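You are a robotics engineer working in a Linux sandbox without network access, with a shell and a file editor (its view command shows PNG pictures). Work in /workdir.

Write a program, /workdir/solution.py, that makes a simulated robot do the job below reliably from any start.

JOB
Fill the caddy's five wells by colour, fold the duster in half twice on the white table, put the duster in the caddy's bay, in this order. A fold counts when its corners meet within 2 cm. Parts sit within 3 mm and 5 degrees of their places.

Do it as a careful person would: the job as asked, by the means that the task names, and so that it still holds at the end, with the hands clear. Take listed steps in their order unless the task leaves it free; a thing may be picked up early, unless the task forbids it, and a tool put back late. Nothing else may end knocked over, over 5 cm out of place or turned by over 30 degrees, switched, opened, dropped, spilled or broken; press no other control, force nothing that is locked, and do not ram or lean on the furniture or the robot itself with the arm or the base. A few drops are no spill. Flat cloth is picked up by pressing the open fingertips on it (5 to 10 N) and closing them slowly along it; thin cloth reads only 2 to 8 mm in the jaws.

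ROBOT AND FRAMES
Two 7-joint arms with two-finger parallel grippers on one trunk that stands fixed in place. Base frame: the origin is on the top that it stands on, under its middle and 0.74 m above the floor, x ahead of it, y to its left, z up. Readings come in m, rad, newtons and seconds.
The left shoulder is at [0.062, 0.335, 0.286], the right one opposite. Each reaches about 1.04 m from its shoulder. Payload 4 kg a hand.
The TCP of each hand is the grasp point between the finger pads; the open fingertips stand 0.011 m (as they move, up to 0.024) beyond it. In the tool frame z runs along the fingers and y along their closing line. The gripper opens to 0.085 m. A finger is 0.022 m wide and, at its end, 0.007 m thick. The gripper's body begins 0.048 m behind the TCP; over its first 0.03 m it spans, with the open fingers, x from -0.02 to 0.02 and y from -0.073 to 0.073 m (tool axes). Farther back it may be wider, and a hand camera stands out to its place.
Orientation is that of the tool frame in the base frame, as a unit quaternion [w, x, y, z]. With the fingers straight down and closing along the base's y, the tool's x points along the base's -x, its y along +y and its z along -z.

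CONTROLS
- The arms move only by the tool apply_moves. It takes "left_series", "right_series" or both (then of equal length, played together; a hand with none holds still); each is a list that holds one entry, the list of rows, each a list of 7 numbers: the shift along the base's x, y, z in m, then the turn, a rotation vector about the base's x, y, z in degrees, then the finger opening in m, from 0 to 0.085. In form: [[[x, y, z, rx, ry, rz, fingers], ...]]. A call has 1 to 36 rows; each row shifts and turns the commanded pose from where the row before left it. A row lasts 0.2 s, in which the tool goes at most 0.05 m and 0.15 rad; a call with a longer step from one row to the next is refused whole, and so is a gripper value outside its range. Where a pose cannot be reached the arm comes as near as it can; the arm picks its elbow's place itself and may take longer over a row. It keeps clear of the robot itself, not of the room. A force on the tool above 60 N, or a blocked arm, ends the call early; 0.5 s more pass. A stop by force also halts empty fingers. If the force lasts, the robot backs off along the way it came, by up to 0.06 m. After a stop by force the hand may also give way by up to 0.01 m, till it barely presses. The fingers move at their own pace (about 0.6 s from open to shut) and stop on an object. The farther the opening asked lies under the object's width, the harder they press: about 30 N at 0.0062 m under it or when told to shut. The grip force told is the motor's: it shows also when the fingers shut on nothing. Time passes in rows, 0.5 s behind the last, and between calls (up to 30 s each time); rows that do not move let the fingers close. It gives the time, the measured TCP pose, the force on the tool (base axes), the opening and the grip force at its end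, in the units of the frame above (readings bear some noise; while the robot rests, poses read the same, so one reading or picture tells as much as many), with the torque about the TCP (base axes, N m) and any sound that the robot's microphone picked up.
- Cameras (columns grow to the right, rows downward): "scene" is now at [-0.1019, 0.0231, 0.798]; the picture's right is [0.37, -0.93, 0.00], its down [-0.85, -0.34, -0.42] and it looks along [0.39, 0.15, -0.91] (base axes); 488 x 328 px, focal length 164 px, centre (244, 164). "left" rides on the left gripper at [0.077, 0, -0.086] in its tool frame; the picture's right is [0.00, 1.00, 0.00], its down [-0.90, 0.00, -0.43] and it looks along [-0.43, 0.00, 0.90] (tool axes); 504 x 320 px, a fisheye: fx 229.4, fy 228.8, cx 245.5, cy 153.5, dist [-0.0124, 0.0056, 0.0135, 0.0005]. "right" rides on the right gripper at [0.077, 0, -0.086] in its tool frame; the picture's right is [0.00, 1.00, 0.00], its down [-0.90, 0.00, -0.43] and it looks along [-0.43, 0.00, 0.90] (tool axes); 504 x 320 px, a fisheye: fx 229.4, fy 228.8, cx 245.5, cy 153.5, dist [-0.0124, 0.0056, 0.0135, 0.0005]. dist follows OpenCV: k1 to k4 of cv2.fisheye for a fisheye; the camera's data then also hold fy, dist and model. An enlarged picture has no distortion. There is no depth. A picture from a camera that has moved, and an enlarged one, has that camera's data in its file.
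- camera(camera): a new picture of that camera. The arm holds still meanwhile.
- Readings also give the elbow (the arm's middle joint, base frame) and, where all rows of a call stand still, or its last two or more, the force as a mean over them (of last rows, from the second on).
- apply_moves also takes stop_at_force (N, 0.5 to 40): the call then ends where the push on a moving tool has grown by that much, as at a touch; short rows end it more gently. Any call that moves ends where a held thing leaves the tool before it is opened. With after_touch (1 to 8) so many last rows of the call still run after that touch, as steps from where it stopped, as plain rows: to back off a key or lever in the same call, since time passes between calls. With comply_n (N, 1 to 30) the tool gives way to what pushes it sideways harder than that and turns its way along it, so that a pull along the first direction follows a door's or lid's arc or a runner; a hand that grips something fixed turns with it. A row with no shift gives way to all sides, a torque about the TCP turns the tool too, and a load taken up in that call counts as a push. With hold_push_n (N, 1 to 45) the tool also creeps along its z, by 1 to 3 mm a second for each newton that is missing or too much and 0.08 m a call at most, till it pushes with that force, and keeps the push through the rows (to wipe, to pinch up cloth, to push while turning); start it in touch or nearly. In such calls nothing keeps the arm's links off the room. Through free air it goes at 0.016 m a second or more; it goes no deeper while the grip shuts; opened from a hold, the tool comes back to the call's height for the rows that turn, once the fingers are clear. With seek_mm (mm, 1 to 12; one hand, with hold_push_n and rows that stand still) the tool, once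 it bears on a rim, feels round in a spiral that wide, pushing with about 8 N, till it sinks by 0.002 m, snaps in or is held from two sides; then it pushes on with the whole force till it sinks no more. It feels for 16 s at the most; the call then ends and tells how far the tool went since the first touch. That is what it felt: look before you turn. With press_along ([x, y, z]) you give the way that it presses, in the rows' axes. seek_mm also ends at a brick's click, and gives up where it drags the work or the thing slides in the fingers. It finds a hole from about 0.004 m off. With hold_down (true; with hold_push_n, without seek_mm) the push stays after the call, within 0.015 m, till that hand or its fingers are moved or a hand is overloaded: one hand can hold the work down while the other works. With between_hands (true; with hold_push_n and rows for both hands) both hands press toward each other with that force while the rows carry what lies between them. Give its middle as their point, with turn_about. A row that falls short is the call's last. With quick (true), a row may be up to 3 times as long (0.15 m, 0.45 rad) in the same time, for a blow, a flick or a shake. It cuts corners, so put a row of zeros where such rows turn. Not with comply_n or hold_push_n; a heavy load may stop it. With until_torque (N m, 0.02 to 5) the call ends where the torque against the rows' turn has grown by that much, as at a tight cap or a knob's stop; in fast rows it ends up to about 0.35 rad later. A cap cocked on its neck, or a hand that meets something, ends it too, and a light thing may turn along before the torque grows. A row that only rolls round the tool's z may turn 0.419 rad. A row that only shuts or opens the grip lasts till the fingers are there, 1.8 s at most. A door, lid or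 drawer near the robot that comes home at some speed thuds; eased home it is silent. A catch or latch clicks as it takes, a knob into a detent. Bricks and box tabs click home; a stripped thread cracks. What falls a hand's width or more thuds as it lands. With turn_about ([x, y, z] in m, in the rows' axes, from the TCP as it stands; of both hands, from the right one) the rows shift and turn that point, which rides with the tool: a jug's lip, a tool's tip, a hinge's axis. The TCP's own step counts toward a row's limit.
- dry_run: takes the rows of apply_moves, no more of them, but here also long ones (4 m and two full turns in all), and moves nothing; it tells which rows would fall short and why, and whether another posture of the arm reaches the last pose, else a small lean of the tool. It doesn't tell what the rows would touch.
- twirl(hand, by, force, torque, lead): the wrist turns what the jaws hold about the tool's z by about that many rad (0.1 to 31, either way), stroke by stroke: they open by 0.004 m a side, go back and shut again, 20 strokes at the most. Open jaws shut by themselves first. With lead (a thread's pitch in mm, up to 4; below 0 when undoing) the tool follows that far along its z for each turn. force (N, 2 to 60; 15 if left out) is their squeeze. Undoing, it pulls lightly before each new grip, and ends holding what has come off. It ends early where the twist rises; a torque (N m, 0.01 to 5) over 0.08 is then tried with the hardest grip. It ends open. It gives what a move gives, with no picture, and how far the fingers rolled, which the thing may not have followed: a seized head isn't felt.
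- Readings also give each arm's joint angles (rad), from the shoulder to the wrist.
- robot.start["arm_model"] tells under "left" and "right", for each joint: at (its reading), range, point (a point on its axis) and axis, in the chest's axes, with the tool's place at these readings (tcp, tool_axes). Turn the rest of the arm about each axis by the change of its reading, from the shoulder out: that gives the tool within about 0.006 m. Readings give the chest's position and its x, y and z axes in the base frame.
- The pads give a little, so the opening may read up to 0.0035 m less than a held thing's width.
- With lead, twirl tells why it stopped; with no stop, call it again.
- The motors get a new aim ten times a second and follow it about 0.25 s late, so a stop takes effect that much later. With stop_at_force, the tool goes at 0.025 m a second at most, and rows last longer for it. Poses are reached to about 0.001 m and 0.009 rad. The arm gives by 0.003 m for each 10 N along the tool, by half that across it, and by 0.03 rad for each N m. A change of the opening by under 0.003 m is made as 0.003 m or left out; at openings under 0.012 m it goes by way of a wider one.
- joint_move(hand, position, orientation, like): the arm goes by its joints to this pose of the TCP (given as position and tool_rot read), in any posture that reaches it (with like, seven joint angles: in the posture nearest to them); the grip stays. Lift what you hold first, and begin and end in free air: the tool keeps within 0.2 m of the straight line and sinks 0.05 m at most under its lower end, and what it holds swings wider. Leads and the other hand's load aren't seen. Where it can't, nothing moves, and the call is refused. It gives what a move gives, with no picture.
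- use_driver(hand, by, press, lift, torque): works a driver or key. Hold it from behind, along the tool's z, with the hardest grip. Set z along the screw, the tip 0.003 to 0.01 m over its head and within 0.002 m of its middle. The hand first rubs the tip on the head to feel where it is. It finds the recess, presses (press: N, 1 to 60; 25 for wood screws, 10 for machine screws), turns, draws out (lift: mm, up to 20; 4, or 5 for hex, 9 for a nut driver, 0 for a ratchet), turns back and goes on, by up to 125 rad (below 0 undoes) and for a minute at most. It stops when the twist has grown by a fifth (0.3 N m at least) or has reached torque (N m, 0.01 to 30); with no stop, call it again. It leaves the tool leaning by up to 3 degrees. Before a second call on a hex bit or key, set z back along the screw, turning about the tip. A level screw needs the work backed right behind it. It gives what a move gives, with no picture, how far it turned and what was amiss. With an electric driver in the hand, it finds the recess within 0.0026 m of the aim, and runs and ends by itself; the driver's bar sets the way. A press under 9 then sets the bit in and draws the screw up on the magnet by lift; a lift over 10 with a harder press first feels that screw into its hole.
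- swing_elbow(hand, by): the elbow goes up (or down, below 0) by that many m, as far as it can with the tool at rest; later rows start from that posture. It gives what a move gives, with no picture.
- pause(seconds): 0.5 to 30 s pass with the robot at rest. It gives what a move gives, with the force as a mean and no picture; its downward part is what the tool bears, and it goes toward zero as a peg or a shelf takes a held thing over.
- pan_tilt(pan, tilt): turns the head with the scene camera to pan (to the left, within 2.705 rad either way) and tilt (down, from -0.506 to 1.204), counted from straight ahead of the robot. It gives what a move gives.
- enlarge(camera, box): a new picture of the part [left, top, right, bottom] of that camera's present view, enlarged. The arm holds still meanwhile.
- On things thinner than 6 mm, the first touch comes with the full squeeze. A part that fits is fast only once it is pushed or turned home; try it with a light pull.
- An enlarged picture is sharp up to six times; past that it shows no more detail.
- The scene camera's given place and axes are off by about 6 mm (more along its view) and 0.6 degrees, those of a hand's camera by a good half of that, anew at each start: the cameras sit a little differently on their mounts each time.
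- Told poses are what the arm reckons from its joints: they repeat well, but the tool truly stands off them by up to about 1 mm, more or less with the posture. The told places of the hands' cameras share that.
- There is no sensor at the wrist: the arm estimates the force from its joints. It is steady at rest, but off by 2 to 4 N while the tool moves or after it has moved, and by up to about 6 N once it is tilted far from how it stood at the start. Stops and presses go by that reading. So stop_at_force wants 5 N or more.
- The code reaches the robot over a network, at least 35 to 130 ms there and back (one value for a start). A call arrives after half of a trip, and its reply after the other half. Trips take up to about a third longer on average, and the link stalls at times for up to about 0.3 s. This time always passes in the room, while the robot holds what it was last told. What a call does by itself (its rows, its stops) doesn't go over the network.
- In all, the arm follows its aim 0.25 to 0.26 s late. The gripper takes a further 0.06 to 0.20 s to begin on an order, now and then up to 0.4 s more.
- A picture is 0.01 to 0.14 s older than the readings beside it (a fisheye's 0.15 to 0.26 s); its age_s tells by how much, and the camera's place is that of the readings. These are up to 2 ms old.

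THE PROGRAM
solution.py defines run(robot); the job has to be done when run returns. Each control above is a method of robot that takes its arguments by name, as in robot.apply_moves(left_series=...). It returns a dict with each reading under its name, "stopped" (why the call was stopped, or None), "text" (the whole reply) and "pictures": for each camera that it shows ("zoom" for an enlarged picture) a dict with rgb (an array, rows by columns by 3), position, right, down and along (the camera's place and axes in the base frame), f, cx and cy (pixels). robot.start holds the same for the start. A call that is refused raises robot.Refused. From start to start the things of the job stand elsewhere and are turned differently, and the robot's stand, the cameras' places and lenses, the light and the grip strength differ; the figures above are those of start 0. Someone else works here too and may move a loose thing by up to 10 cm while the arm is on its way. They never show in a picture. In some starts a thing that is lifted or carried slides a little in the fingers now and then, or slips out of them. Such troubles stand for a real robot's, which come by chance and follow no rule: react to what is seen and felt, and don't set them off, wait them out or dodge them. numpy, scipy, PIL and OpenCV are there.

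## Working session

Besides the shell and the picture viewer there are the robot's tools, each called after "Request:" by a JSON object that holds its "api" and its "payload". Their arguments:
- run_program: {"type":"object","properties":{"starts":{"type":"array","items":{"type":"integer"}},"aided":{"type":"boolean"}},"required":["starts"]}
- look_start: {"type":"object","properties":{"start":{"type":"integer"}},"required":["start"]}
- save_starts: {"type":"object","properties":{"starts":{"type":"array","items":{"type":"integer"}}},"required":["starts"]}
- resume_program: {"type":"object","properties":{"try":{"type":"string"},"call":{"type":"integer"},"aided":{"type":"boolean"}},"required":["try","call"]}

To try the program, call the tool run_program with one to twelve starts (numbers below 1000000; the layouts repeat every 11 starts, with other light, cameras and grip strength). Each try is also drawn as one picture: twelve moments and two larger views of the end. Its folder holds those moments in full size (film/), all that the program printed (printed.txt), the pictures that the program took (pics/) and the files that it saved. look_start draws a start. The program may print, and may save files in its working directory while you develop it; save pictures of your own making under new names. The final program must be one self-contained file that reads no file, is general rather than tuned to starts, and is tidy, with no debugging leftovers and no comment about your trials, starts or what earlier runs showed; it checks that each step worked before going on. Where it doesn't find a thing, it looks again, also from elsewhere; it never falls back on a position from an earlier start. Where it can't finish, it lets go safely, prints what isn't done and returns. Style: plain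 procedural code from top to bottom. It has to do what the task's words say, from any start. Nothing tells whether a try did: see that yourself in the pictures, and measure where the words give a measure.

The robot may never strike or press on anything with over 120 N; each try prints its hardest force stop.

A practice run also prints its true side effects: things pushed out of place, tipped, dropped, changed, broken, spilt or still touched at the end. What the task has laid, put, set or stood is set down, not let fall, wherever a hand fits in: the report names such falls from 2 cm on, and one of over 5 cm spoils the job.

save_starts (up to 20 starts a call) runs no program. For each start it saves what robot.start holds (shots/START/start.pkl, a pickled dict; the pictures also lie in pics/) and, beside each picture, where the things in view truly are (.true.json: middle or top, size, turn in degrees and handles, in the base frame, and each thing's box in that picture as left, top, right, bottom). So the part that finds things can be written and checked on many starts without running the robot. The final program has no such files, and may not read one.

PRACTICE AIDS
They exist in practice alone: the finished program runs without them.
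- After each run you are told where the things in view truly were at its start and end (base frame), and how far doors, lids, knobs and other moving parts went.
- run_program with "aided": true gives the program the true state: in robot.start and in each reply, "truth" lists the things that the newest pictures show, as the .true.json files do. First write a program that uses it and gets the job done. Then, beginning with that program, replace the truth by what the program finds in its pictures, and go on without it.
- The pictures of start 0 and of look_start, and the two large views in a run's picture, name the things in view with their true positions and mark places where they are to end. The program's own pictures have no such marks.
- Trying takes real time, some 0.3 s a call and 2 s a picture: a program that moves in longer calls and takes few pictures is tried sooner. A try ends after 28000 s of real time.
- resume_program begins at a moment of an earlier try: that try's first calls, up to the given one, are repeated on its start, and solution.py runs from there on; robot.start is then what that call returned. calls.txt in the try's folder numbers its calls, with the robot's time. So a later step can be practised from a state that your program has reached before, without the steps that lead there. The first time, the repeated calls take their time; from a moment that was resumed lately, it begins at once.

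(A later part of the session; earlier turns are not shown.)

```bash
cd /workdir; cat src/h_cloth.py
```

```text
# ---------------------------------------------------------------- pinching and laying cloth

# Ways of laying hanging cloth. stops: how far before their end the hands pass, how high, and how far
# they are tipped ahead. The cloth ends from behind to ahead of the hands and half to either side.
KITE = dict(stops=((-0.37, 0.44, 0), (-0.35, 0.4, 0), (0, 0.05, 0)), behind=0.38, ahead=0.03, half=0.07, overhang=-0.06, ease=45)
SHEET = dict(stops=((-0.325, 0.345, 0), (-0.32, 0.322, 0), (-0.26, 0.28, 0), (-0.16, 0.172, 0), (-0.06, 0.072, 0), (0, 0.046, 0)),
             behind=0.294, ahead=0.015, half=0.155, overhang=0.1, ease=30)
FLAPPING = dict(SHEET, stops=((-0.325, 0.385, 0), (-0.322, 0.335, 0)) + SHEET["stops"][2:], ease=40)
STRIP = dict(stops=((-0.2, 0.2, 0), (-0.19, 0.175, 0), (-0.13, 0.145, 0), (-0.07, 0.1, 0), (-0.03, 0.05, 0), (0, 0.032, 0)),
             behind=0.15, ahead=0.01, half=0.155, overhang=0.05, ease=15)
PACK = dict(stops=((-0.23, 0.195, 20), (-0.22, 0.17, 20), (-0.16, 0.14, 25), (-0.1, 0.095, 35), (-0.06, 0.058, 40),
                   (-0.035, 0.041, 45), (0, 0.041, 45)), behind=0.155, ahead=0.01, half=0.08, overhang=0.05, ease=0)
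EASINGS = np.array(sorted(itertools.product(range(-30, 31, 10), repeat=2), key=lambda tilt: np.hypot(*tilt)))
LEEWAY = 0.012 * toward(np.arange(0, 360, 90)).T  # how far from its planned place cloth may come to lie
TWO_LAYER_RIDGE, FOUR_LAYERS, EIGHT_LAYERS = 0.0026, 0.0035, 0.0046  # the least that the jaws read on them
TIPS = 0.0225  # how far the half-shut fingertips stand beyond the TCP


def fingertips(pose):
    return pose[..., :2] + TIPS * axes_of(pose)[..., :2, 2]


def eased(hand, pose, most):
    """The pose, tilted about the fingertips as little as the arm needs, or None; on the table the jaws stay level."""
    tilts = EASINGS[(np.hypot(*EASINGS.T) <= most) & ((EASINGS[:, 1] == 0) | (pose[2] > 0.045))]
    poses = np.tile(pose, (len(tilts), 1))
    poses[:, 4:6] += tilts
    poses[:, :2] += fingertips(pose) - fingertips(poses)
    poses = poses[posture(hand, poses)[2] > 0.04][:12]
    good = poses[gap_to_robot(hand, poses) > 0.012] if len(poses) else poses
    return good[0] if len(good) else None


def passable(paths, things):
    """Whether the hands can follow the paths, clear of things and of each other."""
    return (all(fits(hand, poses, things, 0.0, 0.005) for hand, poses in paths.items())
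            and (len(paths) < 2 or gap_between(paths).min() > 0.005))


def pinch_poses(hand, spot, closing, opening, slack=0, leans=(0,)):
    """The poses in which the hand can pinch at spot, closing along that heading or slack beside it."""
    poses, things = [], obstacles(duster=False)
    for turn, off, lean in itertools.product((90, -90), sorted({-slack, 0, slack}), leans):
        pose = make_pose(spot, 0.025, closing + turn + off, lean, opening=opening)
        pose = eased(hand, wound(hand, changed(pose, spot - fingertips(pose))), 0 if lean else 20)
        if pose is not None and fits(hand, np.array([pose, changed(pose, z=0.1)]), things, 0.0):
            poses.append(pose)
    return poses


def pinch_choices(*pinches, slack=0, leans=(0,)):
    """All ways in which the hands can make the pinches (spot, closing, opening), one each."""
    choices = []
    for hands in itertools.permutations(HANDS, len(pinches)):
        poses = [pinch_poses(hand, *pinch, slack, leans) for hand, pinch in zip(hands, pinches)]
        choices += [dict(zip(hands, choice)) for choice in itertools.product(*poses)]
    return [grips for grips in choices if len(grips) < 2 or gap_between(grips).min() > 0.015]


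def jaw_line(pose, closing):
    """The way along which the jaws close, taken in the sense of the heading closing."""
    way = toward(pose[3] + 90)
    return way * np.sign(way @ toward(closing))


def carried(grips, place, turn, way, tilt, ease):
    """The grips moved as one, their middle to place, turned and tipped; None if they can't get there."""
    middle = np.mean([pose[:3] for pose in grips.values()], axis=0)
    turning = tipping(way, tilt) @ Rotation.from_euler("z", turn, degrees=True).as_matrix()
    moved = {}
    for hand, pose in grips.items():
        new = oriented(changed(pose, (0, 0, 0, turn), opening=0.0), turning @ axes_of(pose))
        new[:3] = place + turning @ (pose[:3] - middle)
        moved[hand] = eased(hand, new, ease)
        if moved[hand] is None:
            return None
    return moved


def spanned(grips, span):
    """The grips of both hands, moved apart until their fingertips are span from each other."""
    apart = fingertips(grips["left"]) - fingertips(grips["right"])
    shift = (unit(apart) * span - apart) / 2
    return {"left": changed(grips["left"], shift), "right": changed(grips["right"], -shift)}


def in_cloths_way():
    """What the cloth has to keep clear of on the table, as rows (x, y, radius)."""
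    things = obstacles(duster=False)
    feet = [[0.01, 0, 0.055]] + [[*shoulder[:2], 0.07] for shoulder in S["shoulder"].values()]
    return np.vstack([feet, things[:, :3] + np.outer(things[:, 3] > 0.1, [0, 0, 0.03])])


def places_to_lay(lay, way):
    """Where the hands may end so that the cloth lies on the open table, and what each place costs."""
    things = in_cloths_way()[:, None]
    middles = np.array(list(itertools.product(np.arange(0.15, 0.5, 0.012), np.arange(-0.24, 0.25, 0.03))))
    ends = middles + way * (lay["behind"] - lay["ahead"]) / 2
    along, across = (things[..., :2] - ends) @ way, np.abs((things[..., :2] - ends) @ left_of(way))
    good = np.ones(len(ends), bool)
    for behind, gap, overhang in ((lay["behind"], 0.02, -0.016), (-lay["stops"][0][0], 0.0, lay["overhang"])):
        beyond = np.maximum(np.maximum(-behind - along, along - lay["ahead"]), 0)
        good &= (np.hypot(beyond, np.maximum(across - lay["half"], 0)) - things[..., 2]).min(0) > gap
        good &= ends[:, 0] + max(way[0] * lay["ahead"], -way[0] * behind) + lay["half"] * abs(way[1]) < S["edge"] + overhang
    return ends[good], np.linalg.norm(middles[good] - [min(S["edge"] - 0.175, 0.4), 0], axis=1)


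def plan_lay(choices, leads, lay, liked, suits=lambda stop, way: True):
    """Picks grips among the choices and the stops by which they lay the cloth on the table, or None.

    leads are the headings, as the cloth is held now, that may go first; liked(grips) are the best to lay along;
    suits(last stop, way) tells whether the work can go on from where the cloth would then lie.
    """
    options = []
    for direction in range(-180, 180, 15):
        ends, costs = places_to_lay(lay, toward(direction))
        for grips, lead in itertools.product(choices, leads):
            turn = wrap(direction - lead)
            winding = max(abs(pose[3] - bearing(hand, pose)) + 2 * abs(pose[4]) for hand, pose in grips.items())
            cost = 0.0004 * abs(turn) + 0.0002 * winding + 0.002 * np.abs(wrap(direction - np.array(liked(grips)))).min()
            options += [(cost + extra, grips, turn, toward(direction), end) for end, extra in zip(ends, costs)]
    things, top, failures = obstacles(duster=False), lay["stops"][0][1], collections.Counter()
    for cost, grips, turn, way, end in sorted(options, key=lambda option: option[0]):
        if failures[id(grips), turn] > 15 or sum(failures.values()) > 1200:
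            continue
        stops = []
        for back, z, tilt in lay["stops"][::-1]:
            stops.insert(0, carried(grips, at(end + back * way, z), turn, way, tilt, lay["ease"]))
            if stops[0] is None:
                break
        else:
            middle = np.mean([pose[:3] for pose in grips.values()], axis=0)
            stops.insert(0, carried(grips, at(middle, max(middle[2], min(top, 0.3))), 0, way, 0, lay["ease"]))
            if stops[0] is not None and not suits(stops[-1], way):
                continue
            if stops[0] is not None and passable(together(grips, stops, 0.05), things):
                trace("plan", cost, turn, way.round(2), end, {hand: pose[3:6] for hand, pose in grips.items()})
                return {"grips": grips, "stops": stops, "way": way, "lead": toward(heading(way) - turn)}
        failures[id(grips), turn] += 1
    trace("no plan", len(choices), len(options))
    return None


def holding(*hands):
    return all(S["aim"][hand][6] == 0 and width(hand) > 0.0006 for hand in hands)


def touch(grips, seen):
    """Sets the fingertips on the cloth in the poses, if it still lies as seen; tells whether they stand there."""
    if not travel_together({hand: changed(pose, z=0.085) for hand, pose in grips.items()}, 0.1, obstacles(duster=False)):
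        return False
    if seen and not unmoved(seen):
        return False
    move_together({hand: changed(pose, z=0.045) for hand, pose in grips.items()})
    for hand in grips:
        move(hand, changed(S["aim"][hand], z=0.005), step=0.004, stop_at_force=5)
    return True


def pinch(grips, seen, push=7, drifts=None):
    """Pinches the cloth in the poses, if it still lies as seen, while the hands drift; tells whether the jaws hold it."""
    if not touch(grips, seen):
        return False
    wide = max(pose[6] for pose in grips.values())
    openings = [wide, wide, *np.arange(wide, 0.015, -0.008), 0]
    play({hand: np.array([changed(S["aim"][hand], drifts[hand] * (1 - opening / wide) if drifts else (), opening=opening)
                          for opening in openings]) for hand in grips}, hold_push_n=push, press_along=[0, 0, -1])
    rest()
    trace("pinched", [(hand, round(float(measured(hand)[2]), 4), width(hand)) for hand in grips])
    return holding(*grips)


def spread_fingers(shifts, opening, push):
    """Opens the pressed fingers on the cloth while the hands shift, and lifts them off."""
    shares = np.append([0] * 5, np.linspace(0, 1, 17))
    play({hand: np.array([changed(S["aim"][hand], share * shift, opening=max(S["aim"][hand][6], share * opening)) for share in shares])
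          for hand, shift in shifts.items()}, hold_push_n=push, press_along=[0, 0, -1])
    move_together({hand: changed(S["aim"][hand], z=0.08) for hand in shifts})


def unpinch(outs, opening, back=0.0):
    """Sets pinches down, backing off by that much, and spreads them flat: the finger on the side of out draws away."""
    move_together({hand: changed(S["aim"][hand], -back * out, z=0.032) for hand, out in outs.items()}, step=0.005)
    spread_fingers({hand: (opening / 2 + back) * out for hand, out in outs.items()}, opening, 9)


def iron(seen, corners):
    """Smooths out what pinches have left in the corners: pressed fingers spread along each diagonal, then across it."""
    def effort(grips):
        return sum(np.abs(pose - S["aim"][hand])[:6] @ [300, 300, 0, 1, 3, 3] for hand, pose in grips.items())

    for inset, turn, slide in ((0.066, 0, 0.036), (0.036, 90, 0.0)):
        spots = [(corner["tip"] + inset * corner["inward"], heading(corner["inward"]) + turn, 0.08) for corner in corners]
        choices = pinch_choices(*spots, slack=20)
        if not choices:
            for corner in corners if len(corners) > 1 and not turn else ():
                iron(seen, [corner])
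                park(*HANDS)
            return
        grips = {hand: changed(pose, opening=0.004) for hand, pose in min(choices, key=effort).items()}
        if not touch(grips, None if turn else seen):
            return
        spread_fingers({hand: -slide * corner["inward"] for hand, corner in zip(grips, corners)}, 0.08, 10)


def slide(seen, corners, suits):
    """Slides the folded duster under pressed fingers to the nearest place whose corners suit; gives its turn, or None."""
    middle, things = corners.mean(0), in_cloths_way()

    def moved(place, turn, share=1.0):
        return middle + share * (place - middle) + turned(corners - middle, share * turn)

    def clear(tips):
        return tips[:, 0].max() < S["edge"] - 0.015 and all(
            (to_segment(things[:, :2], a, b) - things[:, 2]).min() > 0 for a, b in zip(tips, np.roll(tips, 1, axis=0)))

    places = np.array(list(itertools.product(np.arange(0.2, 0.5, 0.02), np.arange(-0.21, 0.28, 0.03))))
    for place, turn in sorted(itertools.product(places, range(-180, 180, 15)),
                              key=lambda goal: np.linalg.norm(goal[0] - middle) + 0.001 * abs(goal[1])):
        if not (all(clear(moved(place, turn, share)) for share in (1, 0.8, 0.6))
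                and all(suits(moved(place, turn) + shift) for shift in LEEWAY)):
            continue
        for hand in sorted(HANDS, key=lambda hand: abs(np.linalg.norm(S["shoulder"][hand][:2] - (place + middle) / 2) - 0.42)):
            yaw = heading((place + middle) / 2 - S["shoulder"][hand][:2])
            start, end = make_pose(middle, 0.02, yaw - turn / 2, opening=0.08), make_pose(place, 0.02, yaw + turn / 2, opening=0.08)
            if passable({hand: line(start, end)}, obstacles(duster=False)):
                trace("slide", hand, middle, place, turn)
                if not touch({hand: start}, seen):
                    return 0
                start = S["aim"][hand]
                play({hand: np.vstack([start, line(start, changed(end, z=start[2]), 0.012, 5.5)])}, hold_push_n=5, press_along=[0, 0, -1])
                move(hand, changed(S["aim"][hand], z=0.09))
                return S["aim"][hand][3] - start[3]
    return None


def follow(plan):
    """Lifts the cloth and lays it by the plan; tells whether it is still held at the end."""
    done = move_together(*plan["stops"][:2], step=0.025)
    rest()
    done = done and holding(*plan["grips"]) and move_together(*plan["stops"][2:], step=0.018)
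    rest()
    trace("laid", done, [width(hand) for hand in plan["grips"]])
    return done and holding(*plan["grips"])


def let_go(*hands, opening=0.022):
    """Opens the jaws, draws the fingers off the cloth and lifts the hands."""
    play({hand: np.array([changed(S["aim"][hand], opening=max(opening, S["aim"][hand][6]))] * 3) for hand in hands})
    off = {hand: changed(S["aim"][hand], -0.025 * axes_of(S["aim"][hand])[:, 2]) for hand in hands}
    move_together(off, {hand: changed(pose, (0, 0, 0.045)) for hand, pose in off.items()})


def kite_headings(grips):
    return [90 if "left" in grips else -90]


def put_down():
    """Gets the duster out of the hands, laid on the table, and the arms out of the way."""
    rest()
    held = sorted((hand for hand in HANDS if holding(hand)), key=lambda hand: S["aim"][hand][0])
    for hand in HANDS:
        now = S["aim"][hand]
        if hand not in held[:1] and now[2] < 0.35:
            let_go(hand)
        elif hand not in held[:1]:
            grip(hand, 0.03)
    if held:
        hand = held[0]
        if S["aim"][hand][2] > 0.07:
            park(other(hand))
            plan = plan_lay([{hand: S["aim"][hand]}], range(0, 360, 45), KITE, kite_headings)
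            if plan is None or not follow(plan):
                move(hand, changed(S["aim"][hand], z=0.06), stop_at_force=10)
        let_go(hand)
    park(*HANDS)
```

```bash
cd /workdir; cat src/i_fold.py; cat src/z_run.py; cat dev/hook.py
```

```text
# ---------------------------------------------------------------- spreading the duster
# A site is a place to pinch: its spot, the heading from the outer finger to the inner one, which stays
# where it is, the turn that lines the pinch up afterwards, and whether it takes a corner.

PINCH = 0.042  # the opening from which one layer is pinched


def end_site(seen, run, sign, angle):
    """The site nearest to a stretch of hem's first (sign 1) or last end (-1) that closes at angle to the hem, or None."""
    points, ways, free = run["points"][::sign], sign * run["ways"][::sign], run["free"][::sign]
    tips = [corner["tip"] for corner in seen["corners"] if corner["clear"] > 0.8 and np.linalg.norm(corner["tip"] - points[0]) < 0.035
            and corner["inward"] @ toward(heading(ways[0]) + 45 * sign) > 0.9]
    extra = int(np.linalg.norm(points[0] - tips[0]) / PACE) if tips else 0
    if tips:
        points = np.vstack([np.linspace(tips[0], points[0], extra, endpoint=False), points])
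        ways, free = np.pad(ways, ((extra, 0), (0, 0)), "edge"), np.pad(free, (extra, 0), "edge")
    along, inward = PINCH * toward(angle)
    count = int(along / PACE)
    for k in range(8 if tips else 5, len(points) - count - 4):
        if free[k - 4:k + count + 5].min() > 0.025 + inward:
            way, closing = ways[k + count // 2], heading(ways[k + count // 2]) + sign * angle
            return {"spot": points[k] + 0.015 * sign * left_of(way) + PINCH / 2 * toward(closing), "closing": closing, "way": way,
                    "corner": bool(tips) and k < 12, "start": (k - extra) * PACE, "used": along + 0.011 * inward / PINCH, "angle": angle}
    return None


def hem_holds(seen, runs):
    """Pairs of sites on one stretch of hem, with the span of cloth between them, the most promising first."""
    holds = []
    for run in runs:
        ends = ([end_site(seen, run, sign, angle) for angle in (0, 45, 90)] for sign in (1, -1))
        for a, b in itertools.product(*([site for site in sites if site] for sites in ends)):
            length = len(run["points"]) * PACE - a["start"] - b["start"]
            chord, span = b["spot"] - a["spot"], length - a["used"] - b["used"] - 0.006
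            merit = length + sum(0.08 * site["corner"] - 0.0002 * abs(site["angle"] - S["variant"] * site["corner"]) for site in (a, b))
            if span > 0.06:
                sites = [dict(site, twist=wrap(heading(sign * chord) - heading(site["way"]))) for site, sign in ((a, 1), (b, -1))]
                holds.append((merit, sites, min(span, np.linalg.norm(chord) + 0.01)))
    return [hold[1:] for hold in sorted(holds, key=lambda hold: -hold[0])]


def single_sites(seen, runs):
    """Sites by which one hand can draw the duster out: corners, then hem, then the cloth between its middle and its ends."""
    corners = sorted((corner for corner in seen["corners"] if corner["clear"] > 0.85 and corner["depth"] > 0.04),
                     key=lambda corner: -corner["clear"] - 0.15 * corner["bare"] - 4 * min(corner["depth"], 0.06))
    sites = [{"spot": corner["tip"] + min(0.04, corner["depth"] - 0.016) * corner["inward"], "closing": heading(corner["inward"]), "corner": True}
             for corner in corners]
    ends = [end_site(seen, run, sign, 0) for run in sorted(runs, key=lambda run: -len(run["points"])) for sign in (1, -1)]
    sites += sorted((site for site in ends if site), key=lambda site: not site["corner"])
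    cloth = seen["places"][ndimage.binary_erosion(seen["patch"], iterations=12)]
    middle = cloth.mean(0)
    long, short = np.linalg.svd(cloth[::20] - middle, full_matrices=False)[2]
    for way in (long, -long, short, -short):
        spot = cloth[np.argmin(np.linalg.norm(cloth - middle - 0.55 * ((cloth - middle) @ way).max() * way, axis=1))]
        sites += [{"spot": spot, "closing": heading(-way) + turn, "corner": False} for turn in (90, 0)]
    return [dict(site, twist=0) for site in sites]


def tried(sites):
    """Whether these sites have been tried in vain since the duster was last laid."""
    return any(len(earlier) == len(sites) and all(np.linalg.norm(a["spot"] - b["spot"]) < 0.01 and abs(wrap(a["closing"] - b["closing"])) < 20
                                                  for a, b in zip(earlier, sites)) for earlier in S["tried"])


def lay_by(seen, sites, span=None):
    """Pinches the duster at one or two sites, lets it hang and draws it out on the table; tells if there was a way to try."""
    def as_held(grips):
        held = {hand: changed(pose, (*PINCH / 2 * jaw_line(pose, site["closing"]), 0, site["twist"]), opening=0.0)
                for (hand, pose), site in zip(grips.items(), sites)}
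        return spanned(held, span) if span else held

    if span:
        inset = 0.015 + PINCH * np.sin(np.radians(min(site["angle"] for site in sites)))
        lay = dict(SHEET if all(site["corner"] for site in sites) else FLAPPING, ahead=inset, behind=SIDE - inset)
        leads, liked = [heading(sites[1]["spot"] - sites[0]["spot"]) - 90], lambda grips: [0, 180]
    else:
        lay, leads, liked = KITE, [heading(sites[0]["spot"] - seen["places"][seen["patch"]].mean(0))], kite_headings
    for slack, leans in ((0, (0,)), (20, (0,)), (0, (-20, 0, 20))):
        choices = pinch_choices(*((site["spot"], site["closing"], PINCH) for site in sites), slack=slack, leans=leans)
        choices = [(grips, as_held(grips)) for grips in choices]
        choices = [(grips, held) for grips, held in choices if not span or gap_between(held).min() > 0.008]
        plan = plan_lay([held for _, held in choices], leads, lay, liked) if choices else None
        if plan:
            break
    else:
        return False
    grips = next(grips for grips, held in choices if held is plan["grips"])
    inward = {hand: jaw_line(pose, site["closing"]) for (hand, pose), site in zip(grips.items(), sites)}
    trace("sites", [(site["spot"].round(3).tolist(), round(site["closing"]), site.get("angle"), site["corner"], round(site["twist"])) for site in sites], span, slack, leans)
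    S["tried"].append(sites)
    if pinch(grips, seen, 10, {hand: PINCH / 2 * way for hand, way in inward.items()}) and follow(plan):
        S["tried"].clear()
    at_corner = [hand for hand, site in zip(grips, sites) if site["corner"] and holding(hand) and S["aim"][hand][2] < 0.06]
    others = [hand for hand in grips if hand not in at_corner and S["aim"][hand][2] < 0.06]
    if others:
        move_together({hand: changed(S["aim"][hand], z=min(S["aim"][hand][2], 0.038)) for hand in others})
        let_go(*others, opening=0.03)
    if at_corner:
        unpinch({hand: -turned(inward[hand], S["aim"][hand][3] - grips[hand][3]) for hand in at_corner}, 0.07, 0.012)
    return True


def spread(seen):
    """Makes one move toward a flat duster: by the ends of a stretch of hem if one shows, else by one place."""
    runs = hem_runs(seen)
    holds = [hold for hold in hem_holds(seen, runs) if not tried(hold[0])]
    if any(lay_by(seen, *hold) for hold in holds[:12]):
        return
    if not any(lay_by(seen, [site]) for site in single_sites(seen, runs) if not tried([site])):
        if not S["tried"]:
            raise Stuck("the duster can't be pinched where it lies")
        S["tried"].clear()


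# ---------------------------------------------------------------- folding the duster

def plan_first_fold(seen):
    """The plan to lift a flat duster by the middles of two facing edges and lay it doubled, or None."""
    def leaves_room(stop, way):
        middle, half = np.mean([pose[:2] for pose in stop.values()], axis=0) + 0.01 * way, SIDE / 2 * left_of(way)
        strip = middle + np.array([-half, half, half - SIDE / 2 * way, -half - SIDE / 2 * way])
        return all(ridge_choices(strip + shift) for shift in LEEWAY)

    for a, b in creases_of(seen):
        leads = heading(b["spot"] - a["spot"]) + np.array([90, -90])
        choices = pinch_choices(*((edge["spot"] + 0.016 * edge["inward"], leads[0], 0.04) for edge in (a, b)))
        plan = plan_lay(choices, leads, STRIP, lambda grips: [180], leaves_room)
        if plan:
            return dict(plan, stops=[spanned(stop, SIDE - 0.035) for stop in plan["stops"]])
    return None


def first_fold(seen, plan):
    """Makes the first fold; gives the way that its back faces, or None."""
    if pinch(plan["grips"], seen) and follow(plan):
        let_go(*HANDS)
        return {"way": plan["way"]}
    return None


def open_corners(seen, corners):
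    """The two corners of the doubled duster at which its own corners lie, judged."""
    return [judged(seen, corners[k], unit(unit(corners[k - 1] - corners[k]) + unit(corners[k - 3] - corners[k]))) for k in (2, 3)]


def clamp(hand, pose):
    """Slides the open jaws over the raised layers and shuts them, anew till they lie close on all four; tells whether they do."""
    back = changed(pose, -0.04 * axes_of(pose)[:, 2])
    if not (travel(hand, changed(back, (0, 0, 0.04)), things=obstacles(duster=False)) and move(hand, back)):
        return False
    deeper, aside, there = at(-0.012 * toward(pose[3]), -0.004), at(0.007 * toward(pose[3] + 90), 0), pose
    for tries in range(6):
        if not move(hand, changed(S["aim"][hand], opening=pose[6]), there, step=0.012):
            return False
        play({hand: np.array([changed(there, opening=opening) for opening in np.linspace(pose[6], 0, 5)])})
        rest()
        trace("clamp", width(hand), width(other(hand)))
        if FOUR_LAYERS < width(hand) < 2 * FOUR_LAYERS:
            return True
        if width(hand) > FOUR_LAYERS:
            there = changed(there, aside * (tries + 1) * (-1) ** tries + UP * 0.002)
        elif there[2] > pose[2] - 0.007:
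            there = changed(there, deeper)
        else:
            break
    return False


def ridge_grips(hand, corners):
    """Poses for the second fold: hand pinches the folded edge and lifts it, the other takes the ridge's open end and levels it."""
    middle = (corners[0] + corners[1]) / 2
    out = unit(middle - (corners[2] + corners[3]) / 2)
    pinching = wound(hand, make_pose(middle - 0.0055 * out, 0.027, heading(out), 10, opening=0.045))
    lifted = changed(pinching, z=0.097, opening=0.0)
    taking = wound(other(hand), make_pose(pinching[:2] - 0.133 * out, 0.039, heading(-out), 26, opening=0.055))
    level = make_pose(pinching[:2] - 0.133 * out, 0.077, taking[3], 7, opening=0.0)
    return pinching, lifted, taking, level


def ridge_choices(corners):
    """For each hand that can raise the ridge, where both hands then hold it."""
    things, choices = obstacles(duster=False), []
    for hand in HANDS:
        pinching, lifted, taking, level = ridge_grips(hand, corners)
        if passable({hand: np.array([pinching, lifted, lifted]), other(hand): np.array([changed(level, z=0.15), taking, level])}, things):
            choices.append({hand: lifted, other(hand): level})
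    return choices


def plan_second_fold(corners):
    leads = heading(corners[1] - corners[0]) + np.array([0, 180])
    choices = ridge_choices(corners)
    return plan_lay(choices, leads, PACK, lambda grips: [90, -90]) if choices else None


def second_fold(seen, corners, plan):
    """Raises a ridge across the doubled duster, takes both its ends and lays it fourfold.

    Gives the way that its back faces and which of the back's corners is the closed one, or None.
    """
    hand = next(iter(plan["grips"]))
    pinching, lifted, taking, level = ridge_grips(hand, corners)
    raised = pinch({hand: pinching}, seen) and width(hand) > TWO_LAYER_RIDGE and move(hand, lifted, step=0.01)
    if raised and S["variant2"]:
        flat = changed(taking, z=0.025, opening=0.06)
        flat[4] = 10
        taken = pinch({other(hand): changed(flat, pinching[:2] - 0.133 * toward(pinching[3]) - fingertips(flat))}, None) and width(other(hand)) > FOUR_LAYERS
    else:
        taken = raised and clamp(other(hand), taking)
    if taken and holding(*HANDS) and move(other(hand), level, step=0.012) and follow(plan):
        let_go(*HANDS)
        move_together(plan["stops"][1], step=0.04)
        return {"way": plan["way"], "closed": int(plan["lead"] @ (corners[1] - corners[0]) < 0)}
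    if holding(hand) and np.linalg.norm(S["aim"][hand][:2] - pinching[:2]) < 0.01:
        let_go(other(hand), opening=0.05)
        park(other(hand))
        move(hand, changed(S["aim"][hand], z=0.04), step=0.01)
        unpinch({hand: np.zeros(2)}, OPEN)
    return None


def neat(seen, way, folds):
    """The corners of the duster, its back facing way, if it lies neatly folded that many times; else None."""
    corners = folded_corners(seen, way)
    if corners is None:
        return None
    sides = sides_of(corners)
    trace("neat", folds, sides, share_open(seen))
    over = sides - np.array([SIDE / folds, SIDE / 2] * 2)
    return corners if -0.025 < over.min() and over.max() < 0.02 else None


# ---------------------------------------------------------------- into the bay

# The hand's way along a diagonal of the bay: how far past its middle, how high, and how far it is tipped ahead.
INTO_BAY = ((-0.11, 0.2, 0), (-0.11, 0.155, 0), (-0.075, 0.125, 0), (-0.025, 0.09, -10), (-0.003, 0.072, -25),
            (-0.002, 0.05, -25), (0.005, 0.04, 0))


def stops_in_bay(pose, out):
    """The way and the stops by which the hand, holding the pack in pose with its free corners toward out, lays it in the bay."""
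    hand, (middle, (along, away)) = S["near"], bay_frame()
    for way in (unit(along - away), unit(-along - away), unit(along + away), unit(away - along)):
        turn = wound(hand, make_pose(middle, 0.1, pose[3] + heading(way) - heading(out)))[3] - pose[3]
        upright = {hand: make_pose(pose, pose[2], pose[3])}
        stops = [carried(upright, at(middle + ahead * way, z), turn, way, tilt, 30) for ahead, z, tilt in INTO_BAY]
        if None not in stops:
            opened = {hand: changed(stops[-1][hand], OPEN / 2 * way, z=0.06, opening=OPEN)}
            if passable(together(stops[0], stops[1:]), obstacles(duster=False)) and passable(together(stops[-1], [opened]), obstacles(duster=False)):
                return way, stops
    return None, None


def plan_into_bay(corners, closed):
    """The pinch through all four layers, just inside the pack's free corners, from which it can be laid in the bay; or None."""
    tip = corners[closed - 2]
    out = unit(tip - corners[closed])
    options = []
    for pose in pinch_poses(S["near"], tip - 0.068 * out, heading(out), 0.08):
        way, stops = stops_in_bay(pose, out)
        if stops:
            last = stops[-1][S["near"]]
            options.append((abs(last[3] - pose[3]) + 3 * abs(last[4]) + 200 * (way @ bay_frame()[1][1] > 0), {"pose": pose, "out": out}))
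    return min(options, key=lambda option: option[0])[1] if options else None


def put_in_bay(seen, plan):
    """Carries the pack by its free corners to the bay and lays it in; gives the way that they face, or None."""
    hand, out = S["near"], plan["out"]
    if not pinch({hand: plan["pose"]}, seen, push=10):
        return None
    held = S["aim"][hand]
    move(hand, changed(held, -0.005 * out, z=0.06), step=0.012)
    rest(1.0)
    trace("raised", width(hand))
    if width(hand) < EIGHT_LAYERS:
        move(hand, changed(held, z=0.04), step=0.012)
        unpinch({hand: out}, OPEN)
        return None
    move_together(carried({hand: held}, at(held[:2] - 0.06 * out, 0.2), 0, out, 0, 30), step=0.015)
    for _ in range(3):
        (way, stops), before, things = stops_in_bay(plan["pose"], out), bay_frame()[0], obstacles(duster=False)
        things[:, 2] += 0.07 * (things[:, 3] < 0.5)
        if not (stops and holding(hand) and travel(hand, stops[0][hand], load=0.16, least=0.2, step=0.025, things=things)):
            return None
        rest()
        trace("over the bay", way, width(hand), stops[-1][hand])
        if not follow_caddy(look(hand)) or np.linalg.norm(bay_frame()[0] - before) < 0.005:
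            break
    if not (holding(hand) and move_together(*stops[1:], step=0.015)):
        return None
    unpinch({hand: way}, OPEN)
    return {"way": way}


def lies_in_bay(way):
    """Whether the duster lies folded within the bay's walls, its free corners toward way."""
    hand = S["near"]
    if not any(view(hand, at(bay_frame()[0], 0), distance, 10, (0, 30, -30, 60, -60)) for distance in (0.33, 0.42)):
        raise Stuck("the duster can't be checked in the bay")
    follow_caddy(look(hand))
    middle, axes = bay_frame()
    seen = map_duster(look(hand, around(middle, 0.15)), around(middle, 0.12)[:, :2], 0.012)
    inside = np.all(np.abs((seen["places"][seen["patch"]] - middle) @ axes.T) < BAY / 2 + 0.005, axis=1)
    trace("in bay", inside.mean(), (seen["places"][seen["patch"]].mean(0) - middle) @ [way, left_of(way)])
    neat(seen, way, 2)
    return True


def fold_duster():
    S["heap"], S["tried"] = np.zeros((0, 4)), []
    folds, laid, ironings = 0, None, 0
    for _ in range(60):
        put_down()
        seen = see_duster(0.002 + 0.003 * folds)
        corners = neat(seen, laid["way"], folds) if folds else None
        folds = 0 if corners is None else folds
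        own = sheet_corners(seen) if folds == 0 else open_corners(seen, corners) if folds == 1 else []
        trace("round", folds, share_open(seen), [corner["lies"] for corner in own])
        lie = [corner["lies"] for corner in own]
        rough = [corner for corner in own if corner["lies"] == "rough"]
        if rough and ironings < 2 - folds and (folds or len(own) == 4 and "hidden" not in lie):
            iron(seen, rough[:2])
            ironings += 1
            continue
        if folds == 0:
            plan = plan_first_fold(seen) if lie.count("flat") == 4 else None
            if plan is None:
                spread(seen)
                ironings = 0
                continue
        else:
            planner = plan_second_fold if folds == 1 else lambda tips: plan_into_bay(tips, laid["closed"])
            plan = planner(corners)
            if plan is None:
                turn = slide(seen, corners, ridge_choices if folds == 1 else planner)
                if turn is None:
                    raise Stuck("the arms have no room to go on with the folded duster")
                laid["way"] = turned(laid["way"], turn)
                continue
        done = first_fold(seen, plan) if folds == 0 else second_fold(seen, corners, plan) if folds == 1 else put_in_bay(seen, plan)
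        if done:
            folds, laid, ironings = folds + 1, done, 0
        if folds == 3 and lies_in_bay(laid["way"]):
            put_down()
            return
    raise Stuck("the duster is not folded and in the bay")


# ---------------------------------------------------------------- the job

def begin(robot):
    start = robot.start
    S.clear()
    S.update(robot=robot, now=start, aim={}, shoulder={}, lens={}, white={}, wells={}, loose={}, filled=set(),
             mount={camera: np.zeros(6) for camera in HANDS + ("scene",)},
             tall=np.zeros((0, 4)), heap=np.zeros((0, 4)))
    S["ruled out"] = []
    for hand in HANDS:
        joints = np.array(start["arm_model"][hand]["point"]) + start["chest position"]
        S["shoulder"][hand] = at(joints[0], joints[1, 2])
        S["aim"][hand] = make_pose((0, 0), 0, 0)
        resync(hand)
        S["lens"][hand] = prepare(start["pictures"][hand], hand)
        S["lens"][hand].update(tcp=np.array(start[hand + "_position"]), tool=measured_axes(hand))
    S["white"].clear()


def run(robot):
    begin(robot)
    try:
        for hand in HANDS:
            now = S["aim"][hand]
            move(hand, changed(now, z=0.39))
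            if abs(S["now"][hand + "_joint angles"][2]) > 0.5:
                move(hand, changed(now, (min(0, 0.38 - now[0]), 0), z=0.41))
                unwind(hand)
            park(hand)
        S["now"] = robot.pan_tilt(pan=0.0, tilt=1.2)
        S["lens"]["scene"] = look("scene")
        table = look("scene", [[x, y, 0] for x in (-0.2, 0.8) for y in (-0.75, 0.75)])
        survey_table(table)
        locate_caddy()
        trace("wells", S["wells"])
        calibrate_on_wells()
        trace("wells", S["wells"], S["mount"][S["near"]])
        survey(PARTS)
        calibrate_on_parts()
        survey_table(table)
        fill_wells()
        park(S["near"])
        dump("wells")
        fold_duster()
    except Stuck as trouble:
        print("Not done:", trouble)


# ---- practice only
import time as _time
_LOG = open("log.txt", "w")
_T = {"t": 0, "n": 0, "truth": {}, "t0": _time.time()}
np.set_printoptions(precision=4, suppress=True, linewidth=200)
def trace(*a):
    print("[%d %.0fs]" % (_T["n"], _T["t"]), *[round(float(x), 4) if isinstance(x, (float, np.floating)) else x for x in a], file=_LOG, flush=True)
class _Robot:
    def __init__(self, robot):
        self._r = robot; self.start = robot.start; self.Refused = robot.Refused
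        self._see(robot.start)
    def _see(self, r):
        _T["t"] = r.get("time_s", _T["t"])
        for t in r.get("truth", []) or []:
            old = _T["truth"].get(t["name"])
            _T["truth"][t["name"]] = t
    def __getattr__(self, name):
        def call(**kw):
            try:
                r = getattr(self._r, name)(**kw)
            except self._r.Refused as e:
                trace("REFUSED", name, str(e)[:300]); raise
            _T["n"] += 1
            self._see(r)
            if name == "dry_run":
                if "fall short" in r["text"]: trace("DRY", r["text"][:200])
            elif r.get("stopped") and "stop_at_force" not in kw: trace("STOP", name, r["stopped"][:150])
            elif name == "apply_moves":
                extra = [l for l in r["text"].split("\n") if "short" in l or "sound" in l or "heard" in l]
                if extra: trace("NOTE", extra)
            if name in ("camera", "enlarge") and "truth" in r:
                import json
                with open("truth.jsonl", "a") as f: f.write(json.dumps({"n": _T["n"], "t": _T["t"], "pos": [float(x) for x in list(r["pictures"].values())[0]["position"]], "truth": r["truth"]}) + "\n")
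            return r
        return call
def dump(name):
    import pickle
    def slim(p): return {k: v for k, v in p.items() if k not in ("hsv", "balanced") and k not in HUES}
    d = {k: v for k, v in S.items() if k not in ("robot", "landmarks", "head saw")}
    d["lens"] = {k: slim(v) for k, v in S["lens"].items()}
    d["calls"] = _T["n"]
    pickle.dump(d, open(name + ".pkl", "wb"))
def _note(tag, pic):
    import pickle
    _T["k"] = _T.get("k", 0) + 1
    cv2.imwrite("s%02d_%s.png" % (_T["k"], tag), pic["rgb"][:, :, ::-1])
    t = _T["truth"].get("duster", {})
    c = np.array(t.get("own_corners", np.zeros((4, 3)))); d = np.linalg.norm(c[:, None] - c, axis=2)
    trace("TRUE", _T["k"], tag, (c * 1000).round().astype(int).tolist(), t.get("lies_open"), "dist", np.sort(d[np.triu_indices(4, 1)] * 1000).round().astype(int).tolist())
    pickle.dump((tag, {k: v for k, v in pic.items() if k not in ("hsv", "balanced") and k not in HUES}, t, S["white"].get(pic["camera"])), open("s%02d.pk" % _T["k"], "wb"))
_map_duster = map_duster
def map_duster(pic, spots, z):
    _note("seen", pic); dump("at%d" % _T["n"]); return _map_duster(pic, spots, z)
_run = run
def run(robot):
    try:
        _run(_Robot(robot))
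    finally:
        dump("end")
        trace("END wall", _time.time() - _T["t0"], "cpu", _time.process_time())
_fold_duster, _see_duster = fold_duster, see_duster
_CAP = 750
def _start():
    import os, re
    m = re.search(r"start(\d+)", os.getcwd())
    return int(m[1]) if m else int(abs(S["shoulder"]["left"][2] + S["edge"] + S["wells"]["red"][0]) * 1e6)
def fold_duster():
    n = _start(); _T["cloth"] = _T["t"]
    S["variant"], S["variant2"] = 45 * (n % 2), (n // 2) % 2
    trace("variants", __import__("os").getcwd(), n, S["variant"], S["variant2"])
    _fold_duster()
def see_duster(z=0.002):
    seen = _see_duster(z)
    if _T["t"] - _T.get("cloth", _T["t"]) > _CAP: raise Stuck("practice time is up")
    return seen
```

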